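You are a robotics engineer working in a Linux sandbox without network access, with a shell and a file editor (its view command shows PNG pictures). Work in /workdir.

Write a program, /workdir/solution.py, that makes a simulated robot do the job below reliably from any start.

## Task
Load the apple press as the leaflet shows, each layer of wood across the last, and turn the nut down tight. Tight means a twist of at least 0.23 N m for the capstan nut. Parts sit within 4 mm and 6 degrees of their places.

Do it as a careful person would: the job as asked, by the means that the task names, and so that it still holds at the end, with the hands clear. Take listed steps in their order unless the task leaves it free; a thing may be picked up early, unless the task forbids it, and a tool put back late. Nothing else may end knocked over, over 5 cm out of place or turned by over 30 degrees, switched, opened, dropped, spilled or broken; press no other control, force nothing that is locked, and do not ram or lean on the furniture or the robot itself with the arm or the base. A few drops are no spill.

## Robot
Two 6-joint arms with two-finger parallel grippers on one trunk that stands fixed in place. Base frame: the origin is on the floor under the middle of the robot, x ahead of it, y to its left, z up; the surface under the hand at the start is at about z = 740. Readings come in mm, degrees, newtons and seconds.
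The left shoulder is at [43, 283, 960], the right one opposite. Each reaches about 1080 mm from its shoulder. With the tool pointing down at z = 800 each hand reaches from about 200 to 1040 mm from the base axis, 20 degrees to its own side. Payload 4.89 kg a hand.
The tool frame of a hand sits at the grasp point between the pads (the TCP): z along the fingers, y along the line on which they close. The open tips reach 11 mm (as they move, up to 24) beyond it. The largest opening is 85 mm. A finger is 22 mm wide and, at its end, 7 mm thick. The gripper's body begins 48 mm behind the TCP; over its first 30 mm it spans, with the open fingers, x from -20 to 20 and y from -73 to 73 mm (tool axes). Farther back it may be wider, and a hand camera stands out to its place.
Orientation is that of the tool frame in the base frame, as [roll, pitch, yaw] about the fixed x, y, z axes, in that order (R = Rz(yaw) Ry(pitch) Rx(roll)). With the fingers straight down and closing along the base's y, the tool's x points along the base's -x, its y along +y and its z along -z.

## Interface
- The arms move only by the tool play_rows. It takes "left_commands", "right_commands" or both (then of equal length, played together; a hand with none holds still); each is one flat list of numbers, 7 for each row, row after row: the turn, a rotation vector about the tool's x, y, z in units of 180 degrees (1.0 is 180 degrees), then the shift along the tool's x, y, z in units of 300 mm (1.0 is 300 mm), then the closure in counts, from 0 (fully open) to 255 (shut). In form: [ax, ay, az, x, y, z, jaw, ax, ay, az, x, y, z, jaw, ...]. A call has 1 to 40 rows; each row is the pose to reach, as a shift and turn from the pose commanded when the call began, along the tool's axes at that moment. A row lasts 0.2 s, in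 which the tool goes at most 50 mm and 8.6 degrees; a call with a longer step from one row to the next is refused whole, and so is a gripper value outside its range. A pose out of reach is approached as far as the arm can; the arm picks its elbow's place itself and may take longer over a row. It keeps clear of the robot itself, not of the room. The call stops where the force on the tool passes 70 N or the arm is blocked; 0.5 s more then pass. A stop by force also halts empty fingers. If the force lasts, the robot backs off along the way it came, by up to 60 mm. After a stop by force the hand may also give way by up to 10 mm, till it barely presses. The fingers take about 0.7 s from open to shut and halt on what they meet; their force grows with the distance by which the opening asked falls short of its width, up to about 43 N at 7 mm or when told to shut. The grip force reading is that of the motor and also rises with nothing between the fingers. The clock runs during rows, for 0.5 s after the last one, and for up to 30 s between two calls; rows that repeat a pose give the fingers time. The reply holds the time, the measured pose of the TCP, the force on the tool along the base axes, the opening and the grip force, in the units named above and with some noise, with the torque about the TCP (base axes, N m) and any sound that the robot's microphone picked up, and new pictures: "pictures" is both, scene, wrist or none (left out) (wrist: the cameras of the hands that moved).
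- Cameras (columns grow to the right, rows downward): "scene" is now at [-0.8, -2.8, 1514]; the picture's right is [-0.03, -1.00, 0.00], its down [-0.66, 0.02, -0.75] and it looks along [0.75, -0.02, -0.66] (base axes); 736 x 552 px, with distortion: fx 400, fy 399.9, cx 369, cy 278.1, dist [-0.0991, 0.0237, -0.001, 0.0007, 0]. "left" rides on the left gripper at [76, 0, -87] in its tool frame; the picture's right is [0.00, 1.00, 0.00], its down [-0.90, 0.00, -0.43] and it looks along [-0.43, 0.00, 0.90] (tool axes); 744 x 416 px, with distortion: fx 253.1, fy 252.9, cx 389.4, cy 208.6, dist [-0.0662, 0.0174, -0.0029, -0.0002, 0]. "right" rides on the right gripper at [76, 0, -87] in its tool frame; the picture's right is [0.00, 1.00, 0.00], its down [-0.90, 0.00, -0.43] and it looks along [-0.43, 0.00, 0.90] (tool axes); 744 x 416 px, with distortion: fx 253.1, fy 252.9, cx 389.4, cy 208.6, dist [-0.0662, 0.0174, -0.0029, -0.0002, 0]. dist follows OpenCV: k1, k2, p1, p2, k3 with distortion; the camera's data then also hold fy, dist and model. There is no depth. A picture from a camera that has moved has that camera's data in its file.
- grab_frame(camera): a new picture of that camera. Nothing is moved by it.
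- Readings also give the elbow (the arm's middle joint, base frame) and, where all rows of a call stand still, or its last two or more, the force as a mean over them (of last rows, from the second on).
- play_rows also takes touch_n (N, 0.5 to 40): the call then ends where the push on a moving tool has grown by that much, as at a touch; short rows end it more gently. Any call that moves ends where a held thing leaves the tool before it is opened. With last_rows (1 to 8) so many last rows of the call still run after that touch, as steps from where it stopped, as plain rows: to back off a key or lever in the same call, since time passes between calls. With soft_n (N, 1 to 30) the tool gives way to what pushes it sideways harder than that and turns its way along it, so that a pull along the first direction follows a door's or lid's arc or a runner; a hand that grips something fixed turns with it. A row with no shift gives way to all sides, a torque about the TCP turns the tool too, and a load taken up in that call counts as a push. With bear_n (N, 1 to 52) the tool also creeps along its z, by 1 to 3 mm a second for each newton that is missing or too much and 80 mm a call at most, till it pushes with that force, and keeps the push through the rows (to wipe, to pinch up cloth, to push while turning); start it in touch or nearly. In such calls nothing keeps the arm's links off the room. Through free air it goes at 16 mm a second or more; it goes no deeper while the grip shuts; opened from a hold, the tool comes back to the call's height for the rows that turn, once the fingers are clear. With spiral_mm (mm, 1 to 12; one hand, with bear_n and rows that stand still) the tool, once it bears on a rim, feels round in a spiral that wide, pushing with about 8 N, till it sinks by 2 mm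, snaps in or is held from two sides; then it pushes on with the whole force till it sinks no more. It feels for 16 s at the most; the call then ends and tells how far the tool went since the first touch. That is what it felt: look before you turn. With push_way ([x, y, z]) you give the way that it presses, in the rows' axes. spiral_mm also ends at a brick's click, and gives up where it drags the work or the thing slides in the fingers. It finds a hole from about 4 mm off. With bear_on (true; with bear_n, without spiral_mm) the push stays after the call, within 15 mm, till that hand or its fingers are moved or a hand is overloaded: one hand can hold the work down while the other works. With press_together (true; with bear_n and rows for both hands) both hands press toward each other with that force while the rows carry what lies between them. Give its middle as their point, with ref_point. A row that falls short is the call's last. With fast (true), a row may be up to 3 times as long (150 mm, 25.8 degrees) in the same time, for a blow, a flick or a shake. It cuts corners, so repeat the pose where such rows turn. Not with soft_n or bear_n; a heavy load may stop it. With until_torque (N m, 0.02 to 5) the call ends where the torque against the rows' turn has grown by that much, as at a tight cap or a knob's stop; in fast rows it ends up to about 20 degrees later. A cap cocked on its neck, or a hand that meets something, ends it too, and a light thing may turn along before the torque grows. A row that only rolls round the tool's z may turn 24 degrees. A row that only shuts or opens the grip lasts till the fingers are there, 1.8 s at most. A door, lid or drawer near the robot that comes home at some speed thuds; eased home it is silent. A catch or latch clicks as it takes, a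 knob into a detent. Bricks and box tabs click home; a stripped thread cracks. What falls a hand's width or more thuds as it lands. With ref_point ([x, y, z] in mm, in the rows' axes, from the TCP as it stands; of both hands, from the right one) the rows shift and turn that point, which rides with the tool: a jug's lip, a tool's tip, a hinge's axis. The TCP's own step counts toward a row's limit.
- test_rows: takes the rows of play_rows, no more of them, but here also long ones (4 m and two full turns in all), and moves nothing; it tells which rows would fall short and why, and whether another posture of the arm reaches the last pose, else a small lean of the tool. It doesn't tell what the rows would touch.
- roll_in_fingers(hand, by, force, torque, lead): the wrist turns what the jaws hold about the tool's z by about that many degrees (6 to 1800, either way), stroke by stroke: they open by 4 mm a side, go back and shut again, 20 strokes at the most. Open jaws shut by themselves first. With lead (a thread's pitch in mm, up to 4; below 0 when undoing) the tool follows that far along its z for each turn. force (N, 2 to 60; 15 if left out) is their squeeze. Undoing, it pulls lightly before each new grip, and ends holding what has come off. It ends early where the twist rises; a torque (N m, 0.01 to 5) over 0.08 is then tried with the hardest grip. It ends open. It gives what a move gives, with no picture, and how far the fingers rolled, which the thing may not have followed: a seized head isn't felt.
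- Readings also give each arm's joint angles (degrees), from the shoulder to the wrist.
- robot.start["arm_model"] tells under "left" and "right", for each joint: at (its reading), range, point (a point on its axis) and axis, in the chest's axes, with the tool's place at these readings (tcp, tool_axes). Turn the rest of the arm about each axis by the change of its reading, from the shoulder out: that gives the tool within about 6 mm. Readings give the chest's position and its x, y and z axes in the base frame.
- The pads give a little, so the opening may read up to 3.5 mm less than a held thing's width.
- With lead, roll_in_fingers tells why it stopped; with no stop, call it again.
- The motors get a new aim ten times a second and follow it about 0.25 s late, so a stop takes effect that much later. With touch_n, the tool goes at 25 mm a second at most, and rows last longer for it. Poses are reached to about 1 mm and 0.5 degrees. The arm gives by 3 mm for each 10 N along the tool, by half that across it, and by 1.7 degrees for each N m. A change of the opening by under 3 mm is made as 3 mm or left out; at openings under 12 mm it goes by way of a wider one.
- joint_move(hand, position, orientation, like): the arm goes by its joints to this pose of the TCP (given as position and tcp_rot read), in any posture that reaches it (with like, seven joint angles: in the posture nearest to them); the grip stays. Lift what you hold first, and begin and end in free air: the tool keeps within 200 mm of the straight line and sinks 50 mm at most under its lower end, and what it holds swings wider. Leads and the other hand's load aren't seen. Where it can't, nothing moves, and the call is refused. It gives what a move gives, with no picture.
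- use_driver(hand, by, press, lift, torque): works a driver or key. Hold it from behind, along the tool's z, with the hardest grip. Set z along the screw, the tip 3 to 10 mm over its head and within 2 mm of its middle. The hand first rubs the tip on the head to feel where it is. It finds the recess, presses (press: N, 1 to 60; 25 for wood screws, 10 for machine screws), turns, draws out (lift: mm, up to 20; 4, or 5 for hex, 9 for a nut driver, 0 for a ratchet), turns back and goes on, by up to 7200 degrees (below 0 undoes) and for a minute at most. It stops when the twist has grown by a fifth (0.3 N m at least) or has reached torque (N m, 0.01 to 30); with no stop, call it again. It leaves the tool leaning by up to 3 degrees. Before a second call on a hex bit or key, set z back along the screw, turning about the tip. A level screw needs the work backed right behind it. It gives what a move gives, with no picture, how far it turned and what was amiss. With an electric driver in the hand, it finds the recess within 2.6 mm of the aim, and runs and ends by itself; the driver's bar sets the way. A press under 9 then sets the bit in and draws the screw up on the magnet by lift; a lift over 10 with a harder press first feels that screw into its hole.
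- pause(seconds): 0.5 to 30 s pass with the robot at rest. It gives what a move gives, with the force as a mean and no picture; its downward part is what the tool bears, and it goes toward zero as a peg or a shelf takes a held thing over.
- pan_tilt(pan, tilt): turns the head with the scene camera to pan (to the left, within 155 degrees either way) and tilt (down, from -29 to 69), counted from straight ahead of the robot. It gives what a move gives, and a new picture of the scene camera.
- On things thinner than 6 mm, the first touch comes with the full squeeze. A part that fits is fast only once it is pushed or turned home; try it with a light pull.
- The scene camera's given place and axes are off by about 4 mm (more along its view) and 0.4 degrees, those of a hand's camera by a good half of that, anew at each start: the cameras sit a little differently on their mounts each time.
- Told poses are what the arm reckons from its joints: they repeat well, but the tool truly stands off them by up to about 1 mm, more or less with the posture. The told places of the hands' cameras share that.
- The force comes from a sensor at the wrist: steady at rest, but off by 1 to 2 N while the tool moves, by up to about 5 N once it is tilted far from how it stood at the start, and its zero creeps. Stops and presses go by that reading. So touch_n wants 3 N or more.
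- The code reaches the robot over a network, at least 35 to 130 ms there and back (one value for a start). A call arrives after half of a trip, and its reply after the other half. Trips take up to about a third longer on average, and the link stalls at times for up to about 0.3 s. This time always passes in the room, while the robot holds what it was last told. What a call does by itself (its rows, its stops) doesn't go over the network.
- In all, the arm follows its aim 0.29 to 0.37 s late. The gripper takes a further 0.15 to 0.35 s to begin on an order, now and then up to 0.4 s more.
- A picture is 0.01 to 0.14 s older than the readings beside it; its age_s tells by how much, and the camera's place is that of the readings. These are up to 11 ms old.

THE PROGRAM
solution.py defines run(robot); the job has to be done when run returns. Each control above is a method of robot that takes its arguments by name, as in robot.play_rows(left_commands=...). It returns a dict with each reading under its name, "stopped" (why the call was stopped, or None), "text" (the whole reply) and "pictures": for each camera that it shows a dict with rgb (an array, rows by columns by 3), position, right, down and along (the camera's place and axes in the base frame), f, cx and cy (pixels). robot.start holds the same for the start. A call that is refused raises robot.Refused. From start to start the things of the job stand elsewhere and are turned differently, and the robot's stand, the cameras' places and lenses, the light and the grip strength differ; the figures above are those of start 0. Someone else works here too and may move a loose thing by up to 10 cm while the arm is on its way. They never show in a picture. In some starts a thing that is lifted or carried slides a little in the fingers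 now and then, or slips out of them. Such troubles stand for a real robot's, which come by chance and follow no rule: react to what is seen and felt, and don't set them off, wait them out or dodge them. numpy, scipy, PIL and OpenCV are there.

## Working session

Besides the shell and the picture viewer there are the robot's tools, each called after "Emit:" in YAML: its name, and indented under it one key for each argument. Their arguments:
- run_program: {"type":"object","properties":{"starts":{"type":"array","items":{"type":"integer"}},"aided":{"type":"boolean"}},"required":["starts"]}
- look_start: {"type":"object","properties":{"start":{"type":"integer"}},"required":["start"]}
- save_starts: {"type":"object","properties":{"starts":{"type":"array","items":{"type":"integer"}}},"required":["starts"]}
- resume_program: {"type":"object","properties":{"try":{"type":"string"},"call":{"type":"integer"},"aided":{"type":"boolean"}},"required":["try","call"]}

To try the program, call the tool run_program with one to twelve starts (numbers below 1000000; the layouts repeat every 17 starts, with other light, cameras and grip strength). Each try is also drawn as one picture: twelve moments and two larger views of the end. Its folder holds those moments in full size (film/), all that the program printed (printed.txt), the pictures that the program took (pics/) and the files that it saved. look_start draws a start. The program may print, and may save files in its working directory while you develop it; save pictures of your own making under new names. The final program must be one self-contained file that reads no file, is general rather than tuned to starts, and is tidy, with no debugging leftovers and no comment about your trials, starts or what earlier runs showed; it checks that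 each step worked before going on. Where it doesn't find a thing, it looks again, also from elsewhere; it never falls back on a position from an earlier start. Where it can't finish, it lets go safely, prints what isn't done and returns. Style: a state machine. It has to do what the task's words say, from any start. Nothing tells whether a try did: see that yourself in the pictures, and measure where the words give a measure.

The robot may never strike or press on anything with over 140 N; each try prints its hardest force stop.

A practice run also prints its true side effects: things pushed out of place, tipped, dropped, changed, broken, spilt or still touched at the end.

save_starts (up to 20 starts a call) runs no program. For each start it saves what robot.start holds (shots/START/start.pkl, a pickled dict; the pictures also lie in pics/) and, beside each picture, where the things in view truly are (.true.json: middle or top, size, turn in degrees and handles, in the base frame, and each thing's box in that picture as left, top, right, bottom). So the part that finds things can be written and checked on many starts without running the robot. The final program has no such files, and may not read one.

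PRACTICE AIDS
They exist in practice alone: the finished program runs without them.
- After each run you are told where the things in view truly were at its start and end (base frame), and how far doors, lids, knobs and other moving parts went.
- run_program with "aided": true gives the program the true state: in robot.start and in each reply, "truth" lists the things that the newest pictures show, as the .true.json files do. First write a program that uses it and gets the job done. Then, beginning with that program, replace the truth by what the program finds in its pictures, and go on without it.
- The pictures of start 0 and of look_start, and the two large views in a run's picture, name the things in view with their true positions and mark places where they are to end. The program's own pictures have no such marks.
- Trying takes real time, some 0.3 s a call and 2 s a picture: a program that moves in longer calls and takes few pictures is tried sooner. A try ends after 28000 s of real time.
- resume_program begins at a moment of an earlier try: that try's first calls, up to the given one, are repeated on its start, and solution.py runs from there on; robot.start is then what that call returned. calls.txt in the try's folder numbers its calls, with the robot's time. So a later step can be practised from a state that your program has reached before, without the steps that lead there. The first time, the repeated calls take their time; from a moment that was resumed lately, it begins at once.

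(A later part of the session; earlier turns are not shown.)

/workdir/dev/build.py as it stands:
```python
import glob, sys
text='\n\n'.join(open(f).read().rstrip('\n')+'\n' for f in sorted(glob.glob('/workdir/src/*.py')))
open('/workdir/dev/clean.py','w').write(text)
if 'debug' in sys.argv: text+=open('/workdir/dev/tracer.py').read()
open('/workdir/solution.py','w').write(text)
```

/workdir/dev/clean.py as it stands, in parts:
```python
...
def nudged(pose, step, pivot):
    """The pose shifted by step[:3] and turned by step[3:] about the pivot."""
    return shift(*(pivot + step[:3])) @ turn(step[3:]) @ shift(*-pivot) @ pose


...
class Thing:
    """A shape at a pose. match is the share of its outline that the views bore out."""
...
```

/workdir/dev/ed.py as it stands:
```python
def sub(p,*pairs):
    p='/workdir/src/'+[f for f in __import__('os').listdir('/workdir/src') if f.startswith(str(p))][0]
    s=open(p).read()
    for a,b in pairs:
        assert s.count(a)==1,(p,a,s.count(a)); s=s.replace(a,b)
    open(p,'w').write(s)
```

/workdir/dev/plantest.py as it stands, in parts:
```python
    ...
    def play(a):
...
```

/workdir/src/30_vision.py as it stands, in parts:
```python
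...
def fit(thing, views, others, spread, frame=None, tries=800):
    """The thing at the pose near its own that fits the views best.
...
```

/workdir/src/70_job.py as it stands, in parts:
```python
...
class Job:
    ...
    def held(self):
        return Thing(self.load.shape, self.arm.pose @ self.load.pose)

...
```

```bash
cd /workdir && cat src/70_job.py
```

```text
# ---------------------------------------------------------------------------------------------
# The job
# ---------------------------------------------------------------------------------------------

SEARCH_ORDER = (CAGE, BAG, NUT, BOARD, BEAM, BLOCK, WASHER)
SWEEP = ((520, 430, 0), (520, 150, 0), (680, 150, 0), (740, 80, -150), (800, 150, 0), (800, 430, 0),
         (680, 430, 0))
BEAM_FROM_SPOUT = 135.0
NUT_SEAT, NUT_ON_TIP, THREAD_PITCH = 181.0, 193.0, 2.0
SEATED, TIGHT = 0.13, 0.32
MOST_ATTEMPTS, MOST_STROKES = 20, 45
AWKWARD = 35.0

# Misfits: across, in height, in turn and in tilt.
WELL_PLACED, PASSABLY_PLACED = np.array([(2, 4, 3, 4), (3.5, 5, 5, 6)])
ARRIVED = {BAG: (4, 8, 1, 14), WASHER: (3, 14, 1, 15)}


@dataclass(eq=False)
class Place:
    """Where a part belongs: about the spindle, with x along the beam and z from the table."""
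    layer: int
    shape: Shape
    pose: np.ndarray


PLACES = [
    Place(1, BAG, shift(z=40)),
    Place(2, BAG, shift(z=73)),
    Place(3, CAGE, shift(z=40)),
    Place(4, BOARD, shift(0, 0.5, 106)),
    Place(4, BOARD, shift(0, -0.5, 106) @ turn(Z, 180)),
    Place(5, BLOCK, shift(30, 0, 132) @ turn(Z, 90)),
    Place(5, BLOCK, shift(-30, 0, 132) @ turn(Z, 90)),
    Place(6, BEAM, shift(z=154)),
    Place(7, WASHER, shift(z=174)),
    Place(8, NUT, shift(z=NUT_ON_TIP))]


class State(Enum):
    SURVEY = auto()
    CHOOSE = auto()
    APPROACH = auto()
    GRASP = auto()
    CARRY = auto()
    LOWER = auto()
    RELEASE = auto()
    CHECK = auto()
    CENTRE = auto()
    FREE = auto()
    SET_ASIDE = auto()
    SCREW = auto()
    TIGHTEN = auto()
    INSPECT = auto()
    RECOVER = auto()
    SEARCH = auto()
    FINISH = auto()
    DONE = auto()


def misfit(thing, pose):
    """How far a thing is from a pose: across, in height, in turn and in tilt."""
    local = inverse(pose) @ thing.pose
    offset = carry(local, thing.shape.middle[None])[0] - thing.shape.middle
    twist = wrapped(yaw_of(local), thing.shape.period) if thing.shape in (BOARD, BLOCK, BEAM) else 0
    return np.array([math.hypot(*offset[:2]), abs(offset[2]), abs(twist), tilt_of(local)])


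class Scene:
    """What is known of the table: the press, the parts in their places, loose parts, the rest."""

    def __init__(self):
        self.pan = self.spout = None
        self.stack, self.loose, self.fixtures = {}, [], []

    @property
    def things(self):
        press = [self.pan, self.spout] if self.pan else []
        return [*press, *self.stack.values(), *self.loose, *self.fixtures]

    @property
    def frame(self):
        """The frame of PLACES."""
        return shift(*self.pan.pose[:3, 3]) @ turn(Z, yaw_of(self.spout.pose) + BEAM_FROM_SPOUT)

    @property
    def open_places(self):
        """The empty places of the lowest layer that has any."""
        empty = [place for place in PLACES if place not in self.stack]
        return [place for place in empty if place.layer == empty[0].layer]

    @property
    def strays(self):
        """The loose parts on the press, the uppermost first."""
        return sorted((thing for thing in self.loose if self.in_press(thing.middle)),
                      key=lambda thing: -thing.middle[2])

    def missing(self, shape):
        return (sum(place.shape is shape and place not in self.stack for place in PLACES)
                - sum(thing.shape is shape for thing in self.loose))

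    def in_press(self, point):
        return self.pan is not None and math.dist(point[:2], self.pan.middle[:2]) < 110

    def lies_at(self, thing, place, slack):
        """Whether the thing is at the place; slack runs from 0, for well, to 1, for passably."""
        off = misfit(thing, self.frame @ place.pose)
        if place.shape is NUT:
            off[1] = span(thing.pose[2, 3] - self.pan.pose[2, 3], NUT_SEAT, NUT_ON_TIP)
        slack = np.clip(slack, {BEAM: 0.5, WASHER: 1, NUT: 1}.get(place.shape, 0), 1)
        return all(off < (1 - slack) * WELL_PLACED + slack * PASSABLY_PLACED)

    def admit(self, slack):
        """Count a loose part that lies at an open place as stacked. True if there was one."""
        for place, thing in itertools.product(self.open_places, self.loose):
            if thing.shape is place.shape and self.lies_at(thing, place, slack):
                self.loose.remove(thing)
                self.stack[place] = thing
                print(f'The {thing.shape.name} is in its place.')
                return True
        return False

    def in_sight(self, thing, views):
        """Whether the views show enough of the thing's outline to judge it by."""
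        return any(len(trace.points) > 0.6 * len(outline(thing, trace.view.pose[:3, 3])[0])
                   for trace in traces_of(thing, best_views(thing, views, 3), self.things, 1))

    def refit(self, thing, views, spread):
        return fit(thing, best_views(thing, views, 3), self.things, spread)

    def has_gone(self, thing, views):
        return self.in_sight(thing, views) and self.refit(thing, views, CLOSE).match < ABSENT

    def review_stack(self, views):
        """Count a part that has left its place, and all over it, as loose. True if none has."""
        for place, thing in self.stack.items():
            if self.in_sight(thing, views):
                seen = self.refit(thing, views, CLOSE)
                unmoved = all(misfit(seen, thing.pose) < (1.5, 3, 2, 3))
                if seen.match < ABSENT or not (unmoved or self.lies_at(seen, place, slack=1)):
                    self.loose += [self.stack.pop(other) for other in list(self.stack)
                                   if other is place or other.layer > place.layer]
                    return False
        return True

    def follow_press(self, views, hidden_by=()):
        """Measure the pan again, and make the views agree on it. False if it is not there."""
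        fits = {view: fit(self.pan, [view], [*self.things, *hidden_by], SLIDING)
                for view in best_views(self.pan, views, 3)}
        moves = {view: (pan.middle - self.pan.middle) * (1, 1, 0)
                 for view, pan in fits.items() if pan.match > 0.42}
        if 2 * len(moves) < max(len(fits), 1):
            return False
        mean = sum(moves.values()) / len(moves)
        self.move_press(shift(*mean))
        for view, move in moves.items():
            view.drift += mean - move
        return True

    def move_press(self, motion):
        for thing in [self.pan, self.spout, *self.stack.values(), *self.strays]:
            thing.pose = motion @ thing.pose

    def find_press(self, views):
        pan = find_pan(views)
        spout = find_spout(pan, views)
        if self.pan is None:
            self.pan, self.spout = pan, spout
        elif abs(yaw_of(spout.pose @ inverse(self.spout.pose))) > 3:
            self.move_press(spout.pose @ inverse(self.spout.pose))
        else:
            self.move_press(shift(*(spout.pose - self.spout.pose)[:2, 3]))

    def find_parts(self, views, spot=None):
        """Measure the loose parts that the views show, and search for those that are missing.

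        If the views are of one spot, a part elsewhere is given up only when it has plainly gone.
        """
        covered = self.strays[1:]
        for thing in list(self.loose):
            near = spot is None or math.dist(thing.middle[:2], spot[:2]) < 60
            due = near and thing not in covered
            if due or self.in_sight(thing, views):
                self.loose.remove(thing)
                seen = judged(self.refit(thing, views, LYING), self.things)
                if is_real(seen):
                    self.loose.append(seen)
                elif not due and seen.match >= ABSENT:
                    self.loose.append(thing)
        plan = Plan(views, *(AREA if spot is None else (spot[:2] - 220, spot[:2] + 220)))
        tops = sorted(thing.points[:, 2].max() for thing in self.stack.values())[-1:]
        for shape in SEARCH_ORDER:
            rests = [(shift(z=TABLE + 5), LYING)]
            rests += [(raised(rest, TABLE + 5), TUMBLED) for rest in shape.rests[1:]]
            rests += [(shift(z=z), TUMBLED) for z in (TABLE + 18, TABLE + 42, *tops)]
            if self.missing(shape) > 0:
                self.loose += plan.find(shape, self.missing(shape), self.things, rests)

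    def measure(self, thing, views, spread):
        """The thing as the views show it; level on the table or a slate if that fits as well."""
        others = [other for other in self.things if other is not thing]
        seen = fit(thing, views, others, spread)
        if thing.shape is NUT:
            overturned = Thing(NUT, thing.pose @ NUT.rests[2])
            overturned = fit(overturned, views, others, (3, 3, 3, 4, 4, 6))
            seen = overturned if overturned.match > seen.match + 0.03 else seen
        base = min((TABLE, TABLE + SLATE.height), key=lambda z: abs(z - seen.pose[2, 3]))
        if tilt_of(seen.pose) > 3.5 or abs(base - seen.pose[2, 3]) > 2.5:
            return seen
        level = Thing(thing.shape, shift(*seen.pose[:2, 3], base) @ turn(Z, yaw_of(seen.pose)))
        level = fit(level, views, others, LEVEL)
        return level if level.match > seen.match - 0.04 else seen

    def find_fixtures(self, overview, views):
        self.fixtures = []
        self.fixtures += Plan(views, *AREA).find(SLATE, 2, self.things)
        self.fixtures += find_rails(self.fixtures, views, self.things)
        self.fixtures += find_leaflet(overview, views, self.things)
        self.fixtures += find_cloth([overview, *views], self.things)


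class Job:
    """Each state is the method of its name, which returns the next state."""

    def __init__(self, robot):
        self.robot, self.scene = robot, Scene()
        self.arms = [Arm(robot, 'left'), Arm(robot, 'right')]
        self.transfer = self.push = self.place = self.load = self.suspect = None
        self.state, self.shunned = State.SURVEY, []
        self.attempts = self.retries = self.sweeps = self.strokes = self.most_stacked = 0
        self.tight = False

    def run(self):
        while self.state is not State.DONE:
            try:
                self.state = getattr(self, self.state.name.lower())()
            except Setback as setback:
                print(f'{self.state.name.lower()}: {setback}')
                self.attempts += 1
                self.state = State.RECOVER if self.attempts < MOST_ATTEMPTS + 4 else State.FINISH

    # Moving and looking

    def travel(self, arm, goal, opening=OPEN):
        """Take an arm to the goal through free air, with the other arm out of the way."""
        if arm is not self.arm:
            self.travel(self.arm, self.arm.home)
            self.arm = arm
        things, opening = self.scene.things, 0 if self.load else opening
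        cramped = opening > arm.opening and gaps_along(
            arm, [arm.pose], hand_points(round(opening)), things).min() < 8
        if not cramped:
            arm.opening = opening
        arm.play(plan_route(arm, goal, things, self.load))
        if cramped:
            arm.grip(opening)

    def look_at(self, point, distance, count=1, arms=None, earlier=()):
        views = []
        for _ in range(count):
            arm, pose = plan_lookout(arms or self.arms, point, distance, self.scene.things,
                                     [*earlier, *views])
            self.travel(arm, pose)
            views.append(arm.look())
        return views

    def sweep(self):
        """Views of the whole table from both hands; each sweep looks from other places."""
        back, inward, yaw = 70 * (self.sweeps % 3), 60 * (self.sweeps % 2), 40 * (self.sweeps % 3)
        self.sweeps += 1
        views = []
        for arm in self.arms:
            for x, y, spin in SWEEP:
                lean = turn(Y, -14 if x > 750 else 0) @ turn(Z, arm.sign * (yaw + spin))
                pose = shift(x - back, arm.sign * (y - inward), TABLE + 315) @ lean @ DOWN
                if np.isfinite(arm.strain(pose)):
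                    self.travel(arm, pose)
                    views.append(arm.look())
        return views

    def lift(self, height):
        if height > 1 and self.arm.feel(raised(self.arm.pose, height), touch=15):
            raise Setback(f'the {self.load.shape.name} is caught')

    def lift_clear(self):
        """Lift the held part off the table, or off the spindle."""
        level = OVER_SPINDLE + 8 if self.scene.in_press(self.held.middle) else TABLE + 45
        self.lift(level - self.held.points[:, 2].min())

    def let_go(self):
        self.load = None
        self.arm.grip(self.arm.width + 5)
        self.arm.move(backed(self.arm.pose, WITHDRAW), step=6)
        self.rise()

    def rise(self):
        """Lift the empty hand, as far as it reaches, until its fingers are over the parts."""
        arm = self.arm
        level = OVER_SPINDLE + 8 if self.scene.in_press(arm.pose[:3, 3]) else OVER_PARTS
        height = level - carry(arm.pose, hand_points(round(arm.width)))[:, 2].min()
        way = glide(arm.pose, raised(arm.pose, height), 15) if height > 1 else []
        way = list(itertools.takewhile(lambda pose: arm.posture(pose)[0] < FULL_STRETCH, way))
        arm.play(way + way[-1:])

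    # The held part

    @property
    def held(self):
        return Thing(self.load.shape, self.arm.pose @ self.load.pose)

    def measure_load(self, view):
        """See where the held part sits: as it was, slid down between the pads, shifted or swung."""
        tool, askew, best = self.arm.pose, self.transfer.grip.askew, None
        pads, level = shift(*tool[:3, 3] + 12 * tool[:3, 2]), unit(np.cross(tool[:3, 1], Z))
        pads[:3, :3] = np.c_[level, tool[:3, 1], np.cross(level, tool[:3, 1])]
        for spread, gain in (((0.7, 0.7, 0.7, 1.5 + askew, 3, 2), 0),
                             ((0.5, 0.7, 6, 2 + askew, 10, 2), 0.04),
                             ((8, 2, 8, 4 + askew, 12, 5), 0.1)):
            seen = fit(self.held, [view], self.scene.things, spread, pads, tries=3000)
            best = seen if best is None or seen.match > max(best.match, 4 * gain) + gain else best
        for swing in (-8, 8, -16, 16, -24, 24, -32, 32) if best.match < 0.5 else ():
            swung = nudged(self.held.pose, np.r_[0, 0, 0, swing * level], pads[:3, 3])
            seen = fit(Thing(best.shape, swung), [view], self.scene.things, (2, 2, 4, 3, 5, 3), pads)
            best = seen if seen.match > max(best.match + 0.05, 0.5) else best
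        if best.match < ABSENT:
            raise Setback(f'the {best.shape.name} is not seen in the fingers')
        self.load = Thing(best.shape, inverse(tool) @ best.pose)
        return best

    def aim(self):
        """The tool pose that puts the held part on its target, as level as there is room for."""
        load, grip = self.load, self.transfer.grip
        target = shift(*self.scene.pan.pose[:3, 3]) @ self.transfer.target
        planned = target @ grip.pose @ load.pose
< truncated lines 336-433 >
                            > max(26 - 2 * self.attempts, 12))

    def plan_centring(self, part, place):
        """Plan a push for a bag that lies off the middle of its place. True if there is one."""
        scene, self.push, self.place = self.scene, None, place
        near = all(misfit(part, scene.frame @ place.pose) < (18, 4, 1, 5))
        if part.shape is BAG and near and self.attempts % 7:
            self.push = plan_push(self.arms, centring_pushes(part, scene.pan.middle), scene.things)
        return self.push is not None

    def plan_aside(self, part):
        spots = resting_places(part.shape, self.scene.things)
        return plan_transfer(self.arms, part, spots, TABLE + 60, self.scene.things, self.shunned)

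    def plan_placing(self, parts, places):
        """Plan a transfer into the press or, if none is good, to a spot that is handier."""
        scene = self.scene
        targets = [lookalikes(place.shape, scene.frame @ place.pose) for place in places]
        plans = {(i, j): plan_transfer(self.arms, part, targets[j], OVER_SPINDLE + 10,
                                       scene.things, self.shunned)
                 for i, part in enumerate(parts) for j in range(len(places))}
        costs = {pair: min(plan.cost, AWKWARD) if plan else AWKWARD for pair, plan in plans.items()}
        with_twin = {(i, j): 1.01 * costs[i, j] + costs.get((1 - i, 1 - j), 0) for i, j in costs}
        i, j = min(with_twin, key=with_twin.get)
        self.transfer, self.place = plans[i, j], places[j]
        detour = costs[i, j] >= AWKWARD and self.plan_aside(parts[i])
        if detour and (not self.transfer or detour.cost + 10 < self.transfer.cost):
            self.transfer, self.place = detour, None
        elif self.transfer:
            self.transfer.target = shift(*-scene.pan.pose[:3, 3]) @ self.transfer.target

    # States: moving a part

    def approach(self):
        """Come to the part and see that it and its neighbours still lie as they did."""
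        arm, thing, grip = self.transfer.arm, self.transfer.thing, self.transfer.grip
        scene, self.suspect = self.scene, thing.middle
        hover = backed(thing.pose @ grip.pose, STANDOFF)
        if np.isfinite(arm.strain(hover)) and crowding(arm, [hover], OPEN, scene.things) < 1:
            self.travel(arm, hover)
            views = [arm.look()]
        else:
            views = self.look_at(thing.middle, 220, arms=[arm])
        seen = scene.measure(thing, views, (2.5, 2.5, 1.5, 2, 2, 3))
        others = [other for other in scene.things if other is not thing]
        drift = math.dist(seen.middle, thing.middle)
        if judged(seen, others).match < thing.shape.least - 0.06 or drift > 4:
            raise Setback(f'the {thing.shape.name} is not where it was')
        for other in scene.loose if self.attempts < 3 else ():
            if apart(other.pose, thing.pose) < 260 and scene.has_gone(other, views):
                self.suspect = other.middle
                raise Setback(f'a {other.shape.name} is not where it was')
        if drift < 1.5:
            seen = scene.measure(thing, thing.views + views, (2, 2, 2, 3, 3, 2))
        overturned = tilt_of(inverse(thing.pose) @ seen.pose) > 90
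        thing.pose, thing.views = seen.pose, seen.views
        self.shunned.append(grip)
        if overturned or not np.isfinite(picking_cost(arm, thing, grip, scene.things)):
            return State.CHOOSE
        return State.GRASP

    def grasp(self):
        arm, thing, grip = self.transfer.arm, self.transfer.thing, self.transfer.grip
        tool = thing.pose @ grip.pose
        self.travel(arm, backed(tool, 45), grip.opening)
        arm.grip(grip.opening)
        if arm.feel(tool) and apart(arm.pose, tool) > 2.5:
            raise Setback(f'the fingers met something on the way to the {thing.shape.name}')
        if thing.shape is WASHER:
            self.feel_for_ground(tool, grip)
        arm.grip(0)
        if abs(arm.width - grip.width) > 3.5 + grip.askew / 4:
            raise Setback(f'the {thing.shape.name} is not between the fingers')
        self.scene.loose.remove(thing)
        self.load, self.retries = Thing(thing.shape, inverse(arm.pose) @ thing.pose), 0
        self.lift_clear()
        return State.CARRY if self.place else State.SET_ASIDE

    def feel_for_ground(self, tool, grip):
        """Bring the fingers to where, once shut, they just clear what a thin part lies on."""
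        growth = fingertip(grip.width) - fingertip(grip.opening)
        self.arm.feel(backed(tool, -growth - 3.5), step=1, touch=4)
        self.arm.move(backed(self.arm.pose, growth + 1))

    def carry(self):
        """Bring the part over the spindle, and see it and the pan in one picture."""
        arm, hover = self.arm, self.hover()
        if math.dist(arm.pose[:2, 3], hover[:2, 3]) > 40:
            self.travel(arm, shift(*(self.load.shape.radius + 30) * arm.homeward(hover)) @ hover)
            self.measure_load(arm.look())
        hover = self.hover()
        arm.move(raised(arm.pose, max(hover[2, 3] - arm.pose[2, 3], 0)))
        if arm.feel(hover):
            raise Setback(f'the {self.load.shape.name} met something over the press')
        view = arm.look()
        if not self.scene.follow_press([view], [self.measure_load(view)]):
            raise Setback('the pan is not where it was')
        return State.LOWER

    def lower(self):
        """Let the part down by touch, and set it right if it did not arrive as it should."""
        arm, shape = self.arm, self.load.shape
        for _ in range(4):
            tool = self.aim()
            part = tool @ self.load.pose
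            outside = shift(*1.5 * (shape is BOARD) * part[:3, 1]) @ tool
            height, tip = arm.pose[2, 3] - tool[2, 3], OVER_SPINDLE - part[2, 3]
            arm.move(raised(outside, height), step=5)
            stages = [(outside, tip + 2, 5), (outside, tip - 8, 2), (outside, 6, 5), (tool, -3, 2)]
            for way, level, step in stages:
                if -4 < level < height - 1 and arm.feel(raised(way, level), step):
                    break
            limits = ARRIVED.get(shape, (1.6, 3, 2.5, 5))
            if (all(misfit(self.held, part) < np.minimum(limits, (4, 1.5, 3, 15)))
                    or all(misfit(self.measure_load(arm.look()), part) < limits)):
                return State.RELEASE
            self.lift(5)
        raise Setback(f'the {shape.name} does not go down')

    def release(self):
        self.scene.loose.append(self.held)
        self.suspect = self.held.middle
        self.let_go()
        return State.CHECK

    def check(self):
        """See where the part came to lie, and that those under it have stayed in their places."""
        scene, thing, views = self.scene, self.scene.strays[0], []
        thing.pose = shift(*thing.pose[:2, 3], (scene.frame @ self.place.pose)[2, 3]) \
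            @ turn(Z, yaw_of(thing.pose))
        for spread in ((3, 3, 0.5, 1, 1, 3), (5, 5, 3, 4, 4, 6)):
            views += self.look_at(scene.pan.middle + 60 * Z, 230, arms=[self.arm], earlier=views)
            if not scene.follow_press(views):
                raise Setback('the pan is not where it was')
            seen = scene.measure(thing, views, spread)
            plain = thing.shape is BAG or scene.lies_at(seen, self.place, slack=0)
            if plain and seen.match > 0.45:
                break
        thing.pose, thing.views = seen.pose, views
        if seen.match < 0.4:
            raise Setback(f'the {thing.shape.name} is not seen at its place')
        if not scene.review_stack(views):
            raise Setback('a part has left its place')
        return State.CHOOSE

    def push_part(self):
        """Carry out the planned push, unless the fingers do not get down behind the part."""
        arm, part, start, end = self.push.arm, self.push.thing, self.push.start, self.push.end
        way, self.suspect = unit((end - start)[:3, 3]), part.middle
        self.travel(arm, raised(start, PUSH_HOVER), 0)
        arm.grip(0)
        if not arm.feel(start) or apart(arm.pose, start) < 2.5:
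            arm.feel(end, step=2, touch=12)
            part.pose = shift(*max(apart(arm.pose, start) - PUSH_RUN_UP, 0) * way) @ part.pose
            arm.move(shift(*-6 * way) @ arm.pose, step=5)
        self.rise()

    def centre(self):
        """Push a bag to the middle of the press."""
        self.push_part()
        return State.CHECK

    def free(self):
        """Push a hemmed-in part out into the open, and look for it afresh."""
        part = self.push.thing
        self.suspect = part.middle
        if self.scene.has_gone(part, self.look_at(part.middle, 220, arms=[self.push.arm])):
            raise Setback(f'the {part.shape.name} is not where it was')
        self.push_part()
        self.suspect = part.middle
        return State.SEARCH

    def set_aside(self):
        """Put the held part down on a free patch, by touch, and look for it afresh."""
        arm, load, things = self.arm, self.load, self.scene.things
        spots, height = resting_places(load.shape, things), max(load.shape.radius, 50)
        tools = [spot @ self.transfer.grip.release @ inverse(load.pose) for spot in spots]
        spots.append(self.transfer.thing.pose)
        tools.append(spots[-1] @ inverse(load.pose))
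        costs = [arm.strain(tool) + arm.strain(raised(tool, height)) + AWKWARD * (tool is tools[-1])
                 + placing_cost(arm, raised(tool, 3), arm.width, things) for tool in tools]
        spot = spots[np.argmin(costs)]
        self.travel(arm, raised(tools[np.argmin(costs)], height))
        self.put_down()
        self.scene.loose.append(Thing(load.shape, spot))
        self.suspect = spot[:3, 3]
        return State.SEARCH

    def put_down(self):
        """Lower the held part straight down until it meets something, and let it go."""
        self.arm.feel(raised(self.arm.pose, TABLE + 20 - self.arm.pose[2, 3]), step=2.5)
        self.let_go()

    # States: the nut

    @property
    def nut(self):
        return self.scene.stack[PLACES[-1]]

    def measure_nut(self, views):
        """See how high the nut stands, and how far it has lagged behind the fingers."""
        scene, nut = self.scene, self.nut
        scene.follow_press(views)
        others = [thing for thing in scene.things if thing is not nut]
        seen = max((fit(Thing(NUT, nut.pose @ turn(Z, lag)), views, others, (0.5, 0.5, 2, 1, 1, 5))
                    for lag in range(0, 70, 14)), key=lambda seen: seen.match)
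        if seen.match < 0.4:
            raise Setback('the nut is not seen on the spindle')
        nut.pose = shift(*scene.pan.pose[:2, 3], seen.pose[2, 3]) @ turn(Z, yaw_of(seen.pose))

    def grip_nut(self, wanted):
        """Take the nut for a stroke of up to the wanted angle. Gives the angle that is free."""
        scene, nut, self.suspect = self.scene, self.nut, self.nut.middle
        arm, grip, _ = plan_stroke(self.arms, nut, scene.things, wanted)
        self.travel(arm, backed(nut.pose @ grip.pose, WITHDRAW + 4), grip.opening)
        self.measure_nut([arm.look()])
        _, grip, angle = plan_stroke([arm], nut, scene.things, wanted)
        tool = nut.pose @ grip.pose
        self.travel(arm, backed(tool, WITHDRAW), grip.opening)
        if arm.feel(tool) and apart(arm.pose, tool) > 2.5:
            raise Setback('the fingers met something on the way to the nut')
        arm.idle_torque = arm.torque_about(scene.pan.middle)
        arm.grip(0)
        if abs(arm.width - grip.width) > 3.5:
            raise Setback('the nut is not between the fingers')
        return angle

    def turn_nut(self, angle, press=0.0, rests=0, **options):
        """Turn the gripped nut clockwise about the spindle, following the thread down."""
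        arm, start = self.arm, self.arm.pose
        steps = np.linspace(0, angle, math.ceil(angle / 7.5) + 1)[1:].tolist() + [angle] * rests
        helix = [np.r_[0, 0, -press - THREAD_PITCH * step / 360, 0, 0, -step] for step in steps]
        stopped = arm.play([nudged(start, step, self.scene.pan.middle) for step in helix], **options)
        sunk = THREAD_PITCH * angle / 360 * (not stopped)
        self.nut.pose = raised(self.nut.pose, -sunk) @ turn(Z, yaw_of(arm.pose @ inverse(start)))
        return stopped

    def screw(self):
        """One stroke of the nut on its way down."""
        self.strokes += 1
        if self.strokes > MOST_STROKES:
            return State.FINISH
        angle = self.grip_nut(335)
        height = self.nut.pose[2, 3] - self.scene.pan.pose[2, 3]
        stopped = self.turn_nut(angle, press=1.2 * (height > NUT_ON_TIP - 3), until_torque=SEATED)
        self.let_go()
        return State.TIGHTEN if stopped and height < NUT_SEAT + 5 else State.SCREW

    def tighten(self):
        """Turn on in small steps until the twist that remains at rest is high enough."""
        free_angle = self.grip_nut(120)
        for _ in range(int(free_angle / 2.5)):
            self.turn_nut(2.5, rests=5)
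            twist = self.arm.torque_about(self.scene.pan.middle) - self.arm.idle_torque
            if twist >= TIGHT:
                self.tight = True
                print(f'The nut is tight, at {twist:.2f} N m.')
                break
        self.let_go()
        return State.INSPECT if self.tight else State.SCREW

    def inspect(self):
        """See that the parts have stayed in their places under the nut."""
        views = self.look_at(self.scene.pan.middle + 60 * Z, 230, arms=[self.arm])
        self.measure_nut(views)
        self.scene.review_stack(views)
        return State.FINISH

    # States: setbacks and the end

    def recover(self):
        """Come clear after a setback: try again with what is still held, or look what happened."""
        arm = self.arm
        if self.load:
            arm.grip(0)
        if self.load and arm.width > 4:
            self.lift_clear()
            self.retries += 1
            again = self.place and self.retries < 2 and self.attempts < MOST_ATTEMPTS
            return State.CARRY if again else State.SET_ASIDE
        if self.load:
            self.suspect, self.load = self.held.middle, None
        if arm.width < OPEN - 5:
            self.let_go()
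        if self.tight or self.attempts > MOST_ATTEMPTS:
            return State.FINISH
        return State.SURVEY if self.suspect is None else State.SEARCH

    def finish(self):
        with suppress(Setback):
            if self.load:
                self.put_down()
        for arm in (self.arm, *self.arms):
            with suppress(Setback):
                self.travel(arm, arm.home)
        undone = [f'placing a {place.shape.name}' for place in PLACES
                  if place not in self.scene.stack]
        undone += [] if self.tight else ['tightening the nut']
        print(f'Not done: {", ".join(undone)}.' if undone else 'The press is loaded and tight.')
        return State.DONE


def run(robot):
    Job(robot).run()
```

```bash
cd /workdir && sed -n 330,440p src/70_job.py
```

```text
    def aim(self):
        """The tool pose that puts the held part on its target, as level as there is room for."""
        load, grip = self.load, self.transfer.grip
        target = shift(*self.scene.pan.pose[:3, 3]) @ self.transfer.target
        planned = target @ grip.pose @ load.pose
        if load.shape is BAG:
            wanted, coming = (Thing(BAG, pose).points[:, 2].min() for pose in (target, planned))
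            return raised(target @ grip.pose, max(wanted - coming, 0))
        if load.shape is WASHER:
            target = target @ turn(Z, yaw_of(inverse(target) @ planned))
        slant = turn_vector(inverse(target) @ planned) * (1, 1, 0)
        firm = load.shape is not CAGE or np.linalg.norm(slant) < 7 + grip.askew
        for share in (0, 0.5):
            tool = target @ turn(slant, share) @ inverse(load.pose)
            cost = placing_cost(self.arm, raised(tool, 3), grip.width, self.scene.things)
            if firm and np.isfinite(cost):
                return tool
        raise Setback(f'the {load.shape.name} has slid too far in the fingers')

    def hover(self):
        """The pose over the spindle from which the held part is let down."""
        tool = self.aim()
        lowest = carry(tool, self.load.points)[:, 2].min()
        poses = [raised(tool, OVER_SPINDLE + gap - lowest) for gap in (28, 20, 14, 9, 5)]
        return next((pose for pose in poses if self.arm.strain(pose) < 5), poses[-1])

    # States: finding the parts

    def survey(self):
        """Look over the whole table, and correct the hand cameras by the pan."""
        for arm in self.arms[::-1]:
            self.travel(arm, arm.home)
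        overview = View(self.robot.pan_tilt(pan=0, tilt=42)['pictures']['scene'], np.zeros(9))
        views = self.sweep()
        if not self.scene.pan:
            pan = find_pan(views)
            for arm, spread in zip(self.arms, (STANDING, FIXED)):
                own = [view for view in views if view.error is arm.error]
                calibrate(arm.error, own, pan, spread)
        self.scene.find_press(views)
        self.scene.review_stack(views)
        self.scene.find_parts(views)
        self.scene.find_fixtures(overview, views)
        return self.all_found()

    def search(self):
        """Look afresh at the press and round the spot where something was amiss."""
        scene, spot, self.suspect = self.scene, np.r_[self.suspect[:2], TABLE + 30], None
        views = self.look_at(spot, 340, count=3)
        if not scene.in_press(spot):
            views += self.look_at(scene.pan.middle, 260)
        if not scene.follow_press(views):
            scene.find_press(views)
        scene.find_parts(views, spot)
        if not scene.review_stack(views):
            scene.find_parts(views, scene.pan.middle)
        return self.all_found()

    def all_found(self):
        for shape in SEARCH_ORDER:
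            if self.scene.missing(shape) > 0:
                raise Setback(f'a {shape.name} is not found')
        return State.CHOOSE

    def choose(self):
        """Count what lies in its place, then decide what to move next."""
        scene = self.scene
        slack = 1 if len(scene.strays) > 1 else (self.attempts - 1) / 5
        while scene.admit(slack):
            if len(scene.stack) > self.most_stacked:
                self.most_stacked, self.attempts, self.shunned = len(scene.stack), 0, []
        places, self.attempts = scene.open_places, self.attempts + 1
        if not places:
            return State.SCREW
        if self.attempts > MOST_ATTEMPTS:
            return State.FINISH
        parts = scene.strays or [part for part in scene.loose if part.shape is places[0].shape]
        if len(scene.strays) > 1 or parts[0].shape is not places[0].shape or parts[0].toppled:
            self.transfer, self.place = self.plan_aside(parts[0]), None
        elif self.plan_centring(parts[0], places[0]):
            return State.CENTRE
        else:
            self.plan_placing(parts, places)
        return self.make_room(self.transfer.thing if self.transfer else parts[0])

    def make_room(self, part):
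        """Go on with the planned transfer, or first free the part or take a neighbour away."""
        scene = self.scene
        if not scene.strays and self.is_hemmed_in():
            self.push = plan_push(self.arms, freeing_pushes(part, scene.things), scene.things)
            if self.push:
                return State.FREE
        for other in scene.loose:
            if not self.transfer and other is not part and other.distance(part.points).min() < 25:
                self.transfer, self.place = self.plan_aside(other), None
        if not self.transfer:
            raise Setback(f'no way is found to take the {part.shape.name}')
        return State.APPROACH

    def is_hemmed_in(self):
        """Whether the planned grip is too tight a fit; each failed attempt lowers the bar."""
        plan = self.transfer
        return not plan or (picking_cost(plan.arm, plan.thing, plan.grip, self.scene.things)
                            > max(26 - 2 * self.attempts, 12))

    def plan_centring(self, part, place):
        """Plan a push for a bag that lies off the middle of its place. True if there is one."""
        scene, self.push, self.place = self.scene, None, place
        near = all(misfit(part, scene.frame @ place.pose) < (18, 4, 1, 5))
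        if part.shape is BAG and near and self.attempts % 7:
```

```bash
cd /workdir && PYTHONPATH=dev python3 - <<'E'
from ed import sub
sub(70,("""            swung = nudged(self.held.pose, np.r_[0, 0, 0, swing * level], pads[:3, 3])
            seen = fit(Thing(best.shape, swung), [view], self.scene.things, (2, 2, 4, 3, 5, 3), pads)
""","""            pose = nudged(self.held.pose, np.r_[0, 0, 0, swing * level], pads[:3, 3])
            seen = fit(Thing(best.shape, pose), [view], self.scene.things, (2, 2, 4, 3, 5, 3), pads)
"""),
("""        stopped = arm.play([nudged(start, step, self.scene.pan.middle) for step in helix], **options)
""","""        poses = [nudged(start, step, self.scene.pan.middle) for step in helix]
        stopped = arm.play(poses, **options)
"""))
E
awk 'length>100 {print FILENAME": "FNR": "$0}' src/*.py; python3 dev/build.py; export OMP_NUM_THREADS=1 OPENBLAS_NUM_THREADS=1; (timeout 500 python3 dev/plantest.py 0 6 2>&1 | tail -30) ; cat dev/resume.txt dev/mode.txt
```

```text
0 bag:l7(18,12)g7 bag:r6(18,12)g7 cage:l5(0,17)g3 half:l7(12,16)g5 half:l8(12,16)g5 bloc:r6(12,16)g10 bloc:r6(12,16)g10 beam:r4(0,16)g12 wash:r7(0,14)g16 nut:r7(22,16)g11 strokes 8 rows 1708 29
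6 bag:l6(18,12)g7 bag:r5(18,12)g7 cage:l8(0,17)g3 half:l8(22,16)g6 half:l19(32,16)g13 bloc:r6(12,16)g10 bloc:r7(12,16)g10 beam:r6(22,16)g12 wash:r11(13,14)g16 nut:r7(22,16)g11 strokes 24 rows 2089 16
/workdir/w/res_flip2.py
none
```

```bash
cd /workdir && cp -r src w/src_v6 && : > dev/resume.txt && python3 dev/build.py debug && cat dev/tracer.py | head -120
```

```text
# ---- development tracer (appended by dev/build.py debug; never in the final file) ----
import os as _os, pickle as _pickle, time as _time, traceback as _tb, io as _io
_log = open('log.txt', 'w', buffering=1)
_S = dict(calls=0, truth=None, fresh=False, t=0.0)
def say(*a): print(*a, file=_log)
def _r(v, n=1): return np.round(np.asarray(v, float), n).tolist()
def _pose(p): return f'{_r(p[:3, 3])} yaw {yaw_of(p):.1f} tilt {tilt_of(p):.1f}'
_NAMES = {'apple press pan': 'pan', 'slatted cage': 'cage', 'pomace bag': 'bag', 'half-moon board': 'half-moon board',
          'press block': 'block', 'cross beam': 'beam', 'iron washer': 'washer', 'capstan nut': 'nut'}
def _vs(thing):
    ts = [t for t in _S['truth'] or [] if _NAMES.get(t['name']) == thing.shape.name]
    if not ts: return ''
    c = carry(thing.pose, np.array([[0, 31.5 if thing.shape is BOARD else 0, thing.shape.height / 2]]))[0]
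    t = min(ts, key=lambda t: np.linalg.norm(c - t['centre']))
    yaw = t['yaw'] + (90 if thing.shape is BLOCK else 0)
    dy = wrapped(yaw_of(thing.pose) - yaw, thing.shape.period) if thing.shape in (BOARD, BLOCK, BEAM, NUT) else 0
    return f" | ERR {_r(c - t['centre'])} dyaw {dy:.1f} true tilt {t['tilt']}"
_MODE = open('/workdir/dev/mode.txt').read().split()
_dropped = set()
def _dropping(f, kw):
    """Practice of the recovery: lets each part fall once on its way to the press."""
    job = _S.get('job'); key = next(k for k in kw if 'commands' in k); rows = np.reshape(kw[key], (-1, 7))
    if 'drop' not in _MODE or not job or job.state is not State.CARRY or not job.load or len(job.scene.stack) in _dropped or len(rows) < 6 or 'touch_n' in kw:
        return f(**kw)
    _dropped.add(len(job.scene.stack))
    rnd = np.random.default_rng(int(abs(job.arm.pose[:3, 3].sum()) * 1000))
    k = int(rnd.integers(0, min(7, len(rows) - 3)) if rnd.random() < 0.7 else rnd.integers(0, len(rows) - 3))
    rows = rows[:k + 5].copy(); rows[k:, 6] = 255 * (1 - min(job.arm.width + (12 if job.load.shape in (BAG, CAGE) else 7), OPEN) / OPEN)
    f(**{**kw, key: rows.ravel().tolist()}); _S['calls'] += 1
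    r = dict(f(**{key: [0, 0, 0, 0, 0, 0, 255] * 2, 'pictures': 'none'}))
    r['stopped'] = f'TEST DROP of {job.load.shape.name} at row {k}'
    return r
class _Robot:
    def __init__(s, robot): s._r = robot; s.start = robot.start; s.Refused = robot.Refused
    def __getattr__(s, name):
        f = getattr(s._r, name)
        def call(**kw):
            _S['calls'] += 1
            try: r = _dropping(f, kw) if name == 'play_rows' else f(**kw)
            except s.Refused as e:
                say(f"  #{_S['calls']} {name} REFUSED {e}"); raise
            if r.get('pictures') and 'truth' in r: _S['truth'] = r['truth']['things'] if isinstance(r['truth'], dict) else r['truth']
            for _cam, _pic in (r.get('pictures') or {}).items():
                _d = {k: (np.asarray(v).tolist() if k != 'model' else v) for k, v in _pic.items() if k != 'rgb'}
                _d['jpg'] = cv2.imencode('.jpg', _pic['rgb'][..., 2::-1], [1, 96, cv2.IMWRITE_JPEG_SAMPLING_FACTOR, cv2.IMWRITE_JPEG_SAMPLING_FACTOR_444])[1].tobytes()
                _d.update(truth=_S['truth'], camera=_cam, width=_S.get('w' + _cam, 85))
                _pickle.dump(_d, open(f"view_{_S['calls']:04d}.pkl", 'wb'))
            for _h in ('left', 'right'):
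                if _h + '_grip_width' in r: _S['w' + _h] = r[_h + '_grip_width']
            side = next((h for h in ('left', 'right') if h + '_commands' in kw or kw.get('camera') == h or kw.get('hand') == h), None)
            opts = {k: v for k, v in kw.items() if 'commands' not in k and k != 'pictures'}
            n = len(kw.get(f'{side}_commands', [])) // 7
            line = f"  #{_S['calls']} t{r.get('t', 0):.0f} {name[:4]} {n or ''} {opts or ''}"
            if side and name != 'grab_frame':
                line += f" {side[0]} {r[side + '_position']} {r[side + '_tcp_rot']} w{r[side + '_grip_width']} F{r.get(side + '_mean force', r[side + '_wrist_force'])} T{r[side + '_torque']}"
            extra = [l for l in r['text'].split('\n') if not l.startswith(('t:', 'left_', 'right_', 'chest', 'head', 'left joint', 'right joint', 'picture', 'truth', 'stops so far')) and l.strip()]
            if name != 'grab_frame' and extra: line += ' !! ' + ' / '.join(extra)[:300]
            say(line)
            return r
        return call
_fit = fit
def fit(thing, views, others, spread, *a, **k):
    out = _fit(thing, views, others, spread, *a, **k)
    import sys
    caller = sys._getframe(1).f_code.co_name
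    if caller == 'refit' or not caller.startswith(('find', '<', 'fits')) or sys._getframe(2).f_code.co_name in ('follow_press', 'measure_nut'):
        say(f'    fit[{caller}] {thing.shape.name} n{len(views)} m{out.match:.2f} moved {_r(out.middle - thing.middle)} {_pose(out.pose)}{_vs(out)}')
    return out
_SHAPES = {v.name: v for v in list(globals().values()) if isinstance(v, Shape)}
class _P(_pickle.Pickler):
    def persistent_id(s, o):
        if isinstance(o, Shape): return ('shape', o.name)
        if isinstance(o, View): return ('view',)
        if isinstance(o, Place): return ('place', PLACES.index(o))
        if isinstance(o, _Robot): return ('robot',)
        if isinstance(o, State): return ('state', o.name)
        if type(o).__name__ in ('Thing', 'Arm', 'Grip', 'Transfer', 'Scene', 'Push') and id(o) not in s.busy:
            return None
    def reducer_override(s, o):
        if isinstance(o, type) and o.__name__ in ('Thing', 'Arm', 'Grip', 'Transfer', 'Scene', 'Push'):
            return (str, ('class:' + o.__name__,))
        if type(o).__name__ in ('Thing', 'Arm', 'Grip', 'Transfer', 'Scene', 'Push'):
            import types
            return (types.SimpleNamespace, (), dict(vars(o), _cls=type(o).__name__))
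        return NotImplemented
def _snapshot(job, state):
    with open(f"state_{_S['calls']:04d}_{state.name}.pkl", 'wb') as f:
        p = _P(f); p.busy = set(); p.dump((dict(vars(job)), state))
def _restore(path, robot):
    class U(_pickle.Unpickler):
        def persistent_load(s, k):
            return {'shape': lambda: _SHAPES[k[1]], 'view': lambda: None, 'place': lambda: PLACES[k[1]], 'robot': lambda: robot, 'state': lambda: State[k[1]]}[k[0]]()
    fields, state = U(open(path, 'rb')).load()
    seen = {}
    def conv(o):
        if id(o) in seen: return seen[id(o)]
        if hasattr(o, '_cls'):
            new = seen[id(o)] = object.__new__(globals()[o._cls])
            for k, v in vars(o).items():
                if k != '_cls': setattr(new, k, [] if k == 'views' else conv(v))
            return new
        if isinstance(o, list): return [conv(x) for x in o]
        if isinstance(o, tuple): return tuple(conv(x) for x in o)
        if isinstance(o, dict): return {k: conv(x) for k, x in o.items()}
        return o
    return conv(fields), state
def _wrap(state):
    inner = getattr(Job, state.name.lower())
    def method(self):
        c0 = _time.process_time()
        if state is State.SCREW and 'noscrew' in _MODE: return State.FINISH
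        say(f"== {state.name} at call {_S['calls']}")
        if state.name in ('CHOOSE', 'CARRY', 'CHECK', 'INSPECT', 'SCREW', 'TIGHTEN', 'RECOVER', 'SEARCH', 'APPROACH', 'SET_ASIDE', 'SURVEY'):
            try: _snapshot(self, state)
            except Exception as e: say('snapshot failed', repr(e))
        try: out = inner(self)
        except Setback as e:
            say('** SETBACK', e); raise
```

Emit:
run_program:
  starts: [50,45]
  aided: true

```text
start 50: the program ran to its end; ended at 1041 s after 483 calls; force stops 0; side effects: none; picture: runs/023_start50/film.png
truly, at the start (base frame, mm): apple press pan middle [809.0, -79.0, 840.0], turned -95.0 degrees; slatted cage middle [939.0, 302.0, 789.0], turned 166.0 degrees; pomace bag middle [703.0, 138.0, 766.0], turned -90.0 degrees; pomace bag middle [855.0, -440.0, 766.0], turned -90.0 degrees; half-moon board middle [674.0, 306.0, 763.0], turned -36.0 degrees; press block middle [801.0, -238.0, 761.0], turned -78.0 degrees; half-moon board middle [901.0, 103.0, 763.0], turned 170.0 degrees; press block middle [831.0, -323.0, 761.0], turned 66.0 degrees; cross beam middle [947.0, -281.0, 755.0], turned 85.0 degrees; iron washer middle [718.0, -406.0, 758.0], turned 74.0 degrees; capstan nut middle [680.0, -300.0, 765.0], turned -90.0 degrees; cage board middle [780.0, 210.0, 745.0], turned -90.0 degrees
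truly, at the end (base frame, mm): apple press pan middle [809.0, -79.0, 840.0], turned -95.0 degrees; slatted cage middle [809.0, -79.0, 822.0], turned 150.0 degrees; pomace bag middle [808.0, -76.0, 796.0], turned -155.0 degrees; pomace bag middle [810.0, -78.0, 829.0], turned 28.0 degrees; half-moon board middle [842.0, -81.0, 859.0], turned -95.0 degrees; press block middle [806.0, -108.0, 883.0], turned -95.0 degrees; half-moon board middle [776.0, -75.0, 859.0], turned 85.0 degrees; press block middle [811.0, -48.0, 883.0], turned 85.0 degrees; cross beam middle [808.0, -78.0, 904.0], turned 85.0 degrees; iron washer middle [808.0, -78.0, 917.0], turned 79.0 degrees; capstan nut middle [809.0, -79.0, 936.0], turned -127.0 degrees
The bag is in its place.
The bag is in its place.
carry: stopped in row 4 (left hand): the held thing left the tool; the commanded pose is now the measured one
The cage is in its place.
The half-moon board is in its place.
The half-moon board is in its place.
The block is in its place.
The block is in its place.
grasp: stopped in row 5 (right hand): the held thing left the tool; the commanded pose is now the measured one
The beam is in its place.
The washer is in its place.
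The nut is in its place.
The nut is tight, at 0.39 N m.
The press is loaded and tight.

start 45: the program ran to its end; ended at 1378 s after 612 calls; force stops 0; side effects: none; picture: runs/023_start45/film.png
truly, at the start (base frame, mm): apple press pan middle [651.0, -75.0, 840.0], turned 85.0 degrees; slatted cage middle [766.0, 316.0, 792.0], turned -83.0 degrees; pomace bag middle [603.0, 138.0, 766.0], turned -90.0 degrees; pomace bag middle [745.0, -469.0, 766.0], turned 63.0 degrees; half-moon board middle [567.0, 295.0, 763.0], turned -81.0 degrees; press block middle [767.0, -254.0, 761.0], turned -93.0 degrees; half-moon board middle [814.0, 98.0, 763.0], turned -175.0 degrees; press block middle [765.0, -314.0, 761.0], turned -93.0 degrees; cross beam middle [661.0, -289.0, 760.0], turned -93.0 degrees; iron washer middle [588.0, -475.0, 753.0], turned 109.0 degrees; capstan nut middle [583.0, -346.0, 765.0], turned 122.0 degrees; cage board middle [680.0, 210.0, 745.0], turned -90.0 degrees; block board middle [683.0, -360.0, 749.0], turned -93.0 degrees
truly, at the end (base frame, mm): apple press pan middle [651.0, -75.0, 840.0], turned 85.0 degrees; slatted cage middle [651.0, -76.0, 822.0], turned -62.0 degrees; pomace bag middle [651.0, -74.0, 829.0], turned -157.0 degrees; pomace bag middle [652.0, -77.0, 796.0], turned 85.0 degrees; half-moon board middle [682.0, 422.0, 753.0], turned 16.0 degrees; press block middle [767.0, -254.0, 761.0], turned -93.0 degrees; half-moon board middle [620.0, -72.0, 859.0], turned 85.0 degrees; press block middle [765.0, -314.0, 761.0], turned -93.0 degrees; cross beam middle [661.0, -289.0, 760.0], turned -93.0 degrees; iron washer middle [588.0, -475.0, 753.0], turned 109.0 degrees; capstan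 nut middle [583.0, -346.0, 765.0], turned 122.0 degrees
The bag is in its place.
The bag is in its place.
The cage is in its place.
The half-moon board is in its place.
carry: stopped in row 6 (left hand): the held thing left the tool; the commanded pose is now the measured one
search: a half-moon board is not found
approach: the half-moon board is not where it was
search: a half-moon board is not found
survey: a half-moon board is not found
survey: a half-moon board is not found
survey: a half-moon board is not found
survey: a half-moon board is not found
survey: a half-moon board is not found
approach: the half-moon board is not where it was
search: a half-moon board is not found
survey: a half-moon board is not found
survey: a half-moon board is not found
survey: a half-moon board is not found
survey: a half-moon board is not found
survey: a half-moon board is not found
approach: the half-moon board is not where it was
Not done: placing a half-moon board, placing a block, placing a block, placing a beam, placing a washer, placing a nut, tightening the nut.
```

```bash
cd /workdir && grep -n "^==\|SETBACK" runs/023_start45/log.txt | sed -n 25,110p; ls runs/023_start45 | head -80
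```

```text
200:== CHECK at call 107
206:== CHOOSE at call 109
209:== APPROACH at call 109
215:== GRASP at call 111
221:== CARRY at call 116
234:== LOWER at call 121
240:== RELEASE at call 126
244:== CHECK at call 129
250:== CHOOSE at call 131
252:== APPROACH at call 131
261:== GRASP at call 134
267:== CARRY at call 139
269:** SETBACK stopped in row 6 (left hand): the held thing left the tool; the commanded pose is now the measured one
270:== RECOVER at call 140
274:== SEARCH at call 143
293:** SETBACK a half-moon board is not found
294:== RECOVER at call 152
295:== SURVEY at call 152
355:== CHOOSE at call 185
357:== APPROACH at call 185
362:** SETBACK the half-moon board is not where it was
363:== RECOVER at call 188
364:== SEARCH at call 188
381:** SETBACK a half-moon board is not found
382:== RECOVER at call 197
383:== SURVEY at call 197
425:** SETBACK a half-moon board is not found
426:== RECOVER at call 230
427:== SURVEY at call 230
468:** SETBACK a half-moon board is not found
469:== RECOVER at call 263
470:== SURVEY at call 263
512:** SETBACK a half-moon board is not found
513:== RECOVER at call 296
514:== SURVEY at call 296
555:** SETBACK a half-moon board is not found
556:== RECOVER at call 329
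557:== SURVEY at call 329
599:** SETBACK a half-moon board is not found
600:== RECOVER at call 362
601:== SURVEY at call 362
661:== CHOOSE at call 395
663:== APPROACH at call 395
668:** SETBACK the half-moon board is not where it was
669:== RECOVER at call 398
670:== SEARCH at call 398
687:** SETBACK a half-moon board is not found
688:== RECOVER at call 407
689:== SURVEY at call 407
731:** SETBACK a half-moon board is not found
732:== RECOVER at call 440
733:== SURVEY at call 440
774:** SETBACK a half-moon board is not found
775:== RECOVER at call 473
776:== SURVEY at call 473
818:** SETBACK a half-moon board is not found
819:== RECOVER at call 506
820:== SURVEY at call 506
861:** SETBACK a half-moon board is not found
862:== RECOVER at call 539
863:== SURVEY at call 539
905:** SETBACK a half-moon board is not found
906:== RECOVER at call 572
907:== SURVEY at call 572
967:== CHOOSE at call 605
969:== APPROACH at call 605
974:** SETBACK the half-moon board is not where it was
975:== RECOVER at call 608
976:== FINISH at call 608
calls.txt
film
film.png
log.txt
pics
printed.txt
solution.py
state_0000_SURVEY.pkl
state_0034_APPROACH.pkl
state_0034_CHOOSE.pkl
state_0041_CARRY.pkl
state_0054_CHECK.pkl
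state_0056_APPROACH.pkl
state_0056_CHOOSE.pkl
state_0064_CARRY.pkl
state_0077_CHECK.pkl
state_0079_CHOOSE.pkl
state_0085_CHECK.pkl
state_0087_APPROACH.pkl
state_0087_CHOOSE.pkl
state_0094_CARRY.pkl
state_0107_CHECK.pkl
state_0109_APPROACH.pkl
state_0109_CHOOSE.pkl
state_0116_CARRY.pkl
state_0129_CHECK.pkl
state_0131_APPROACH.pkl
state_0131_CHOOSE.pkl
state_0139_CARRY.pkl
state_0140_RECOVER.pkl
state_0143_SEARCH.pkl
state_0152_RECOVER.pkl
state_0152_SURVEY.pkl
state_0185_APPROACH.pkl
state_0185_CHOOSE.pkl
state_0188_RECOVER.pkl
state_0188_SEARCH.pkl
state_0197_RECOVER.pkl
state_0197_SURVEY.pkl
state_0230_RECOVER.pkl
state_0230_SURVEY.pkl
state_0263_RECOVER.pkl
state_0263_SURVEY.pkl
state_0296_RECOVER.pkl
state_0296_SURVEY.pkl
state_0329_RECOVER.pkl
state_0329_SURVEY.pkl
state_0362_RECOVER.pkl
state_0362_SURVEY.pkl
state_0395_APPROACH.pkl
state_0395_CHOOSE.pkl
state_0398_RECOVER.pkl
state_0398_SEARCH.pkl
state_0407_RECOVER.pkl
state_0407_SURVEY.pkl
state_0440_RECOVER.pkl
state_0440_SURVEY.pkl
state_0473_RECOVER.pkl
state_0473_SURVEY.pkl
state_0506_RECOVER.pkl
state_0506_SURVEY.pkl
state_0539_RECOVER.pkl
state_0539_SURVEY.pkl
state_0572_RECOVER.pkl
state_0572_SURVEY.pkl
state_0605_APPROACH.pkl
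state_0605_CHOOSE.pkl
state_0608_RECOVER.pkl
view_0005.pkl
view_0007.pkl
view_0009.pkl
view_0011.pkl
view_0013.pkl
view_0015.pkl
view_0017.pkl
view_0019.pkl
view_0022.pkl
view_0024.pkl
view_0026.pkl
view_0028.pkl
```

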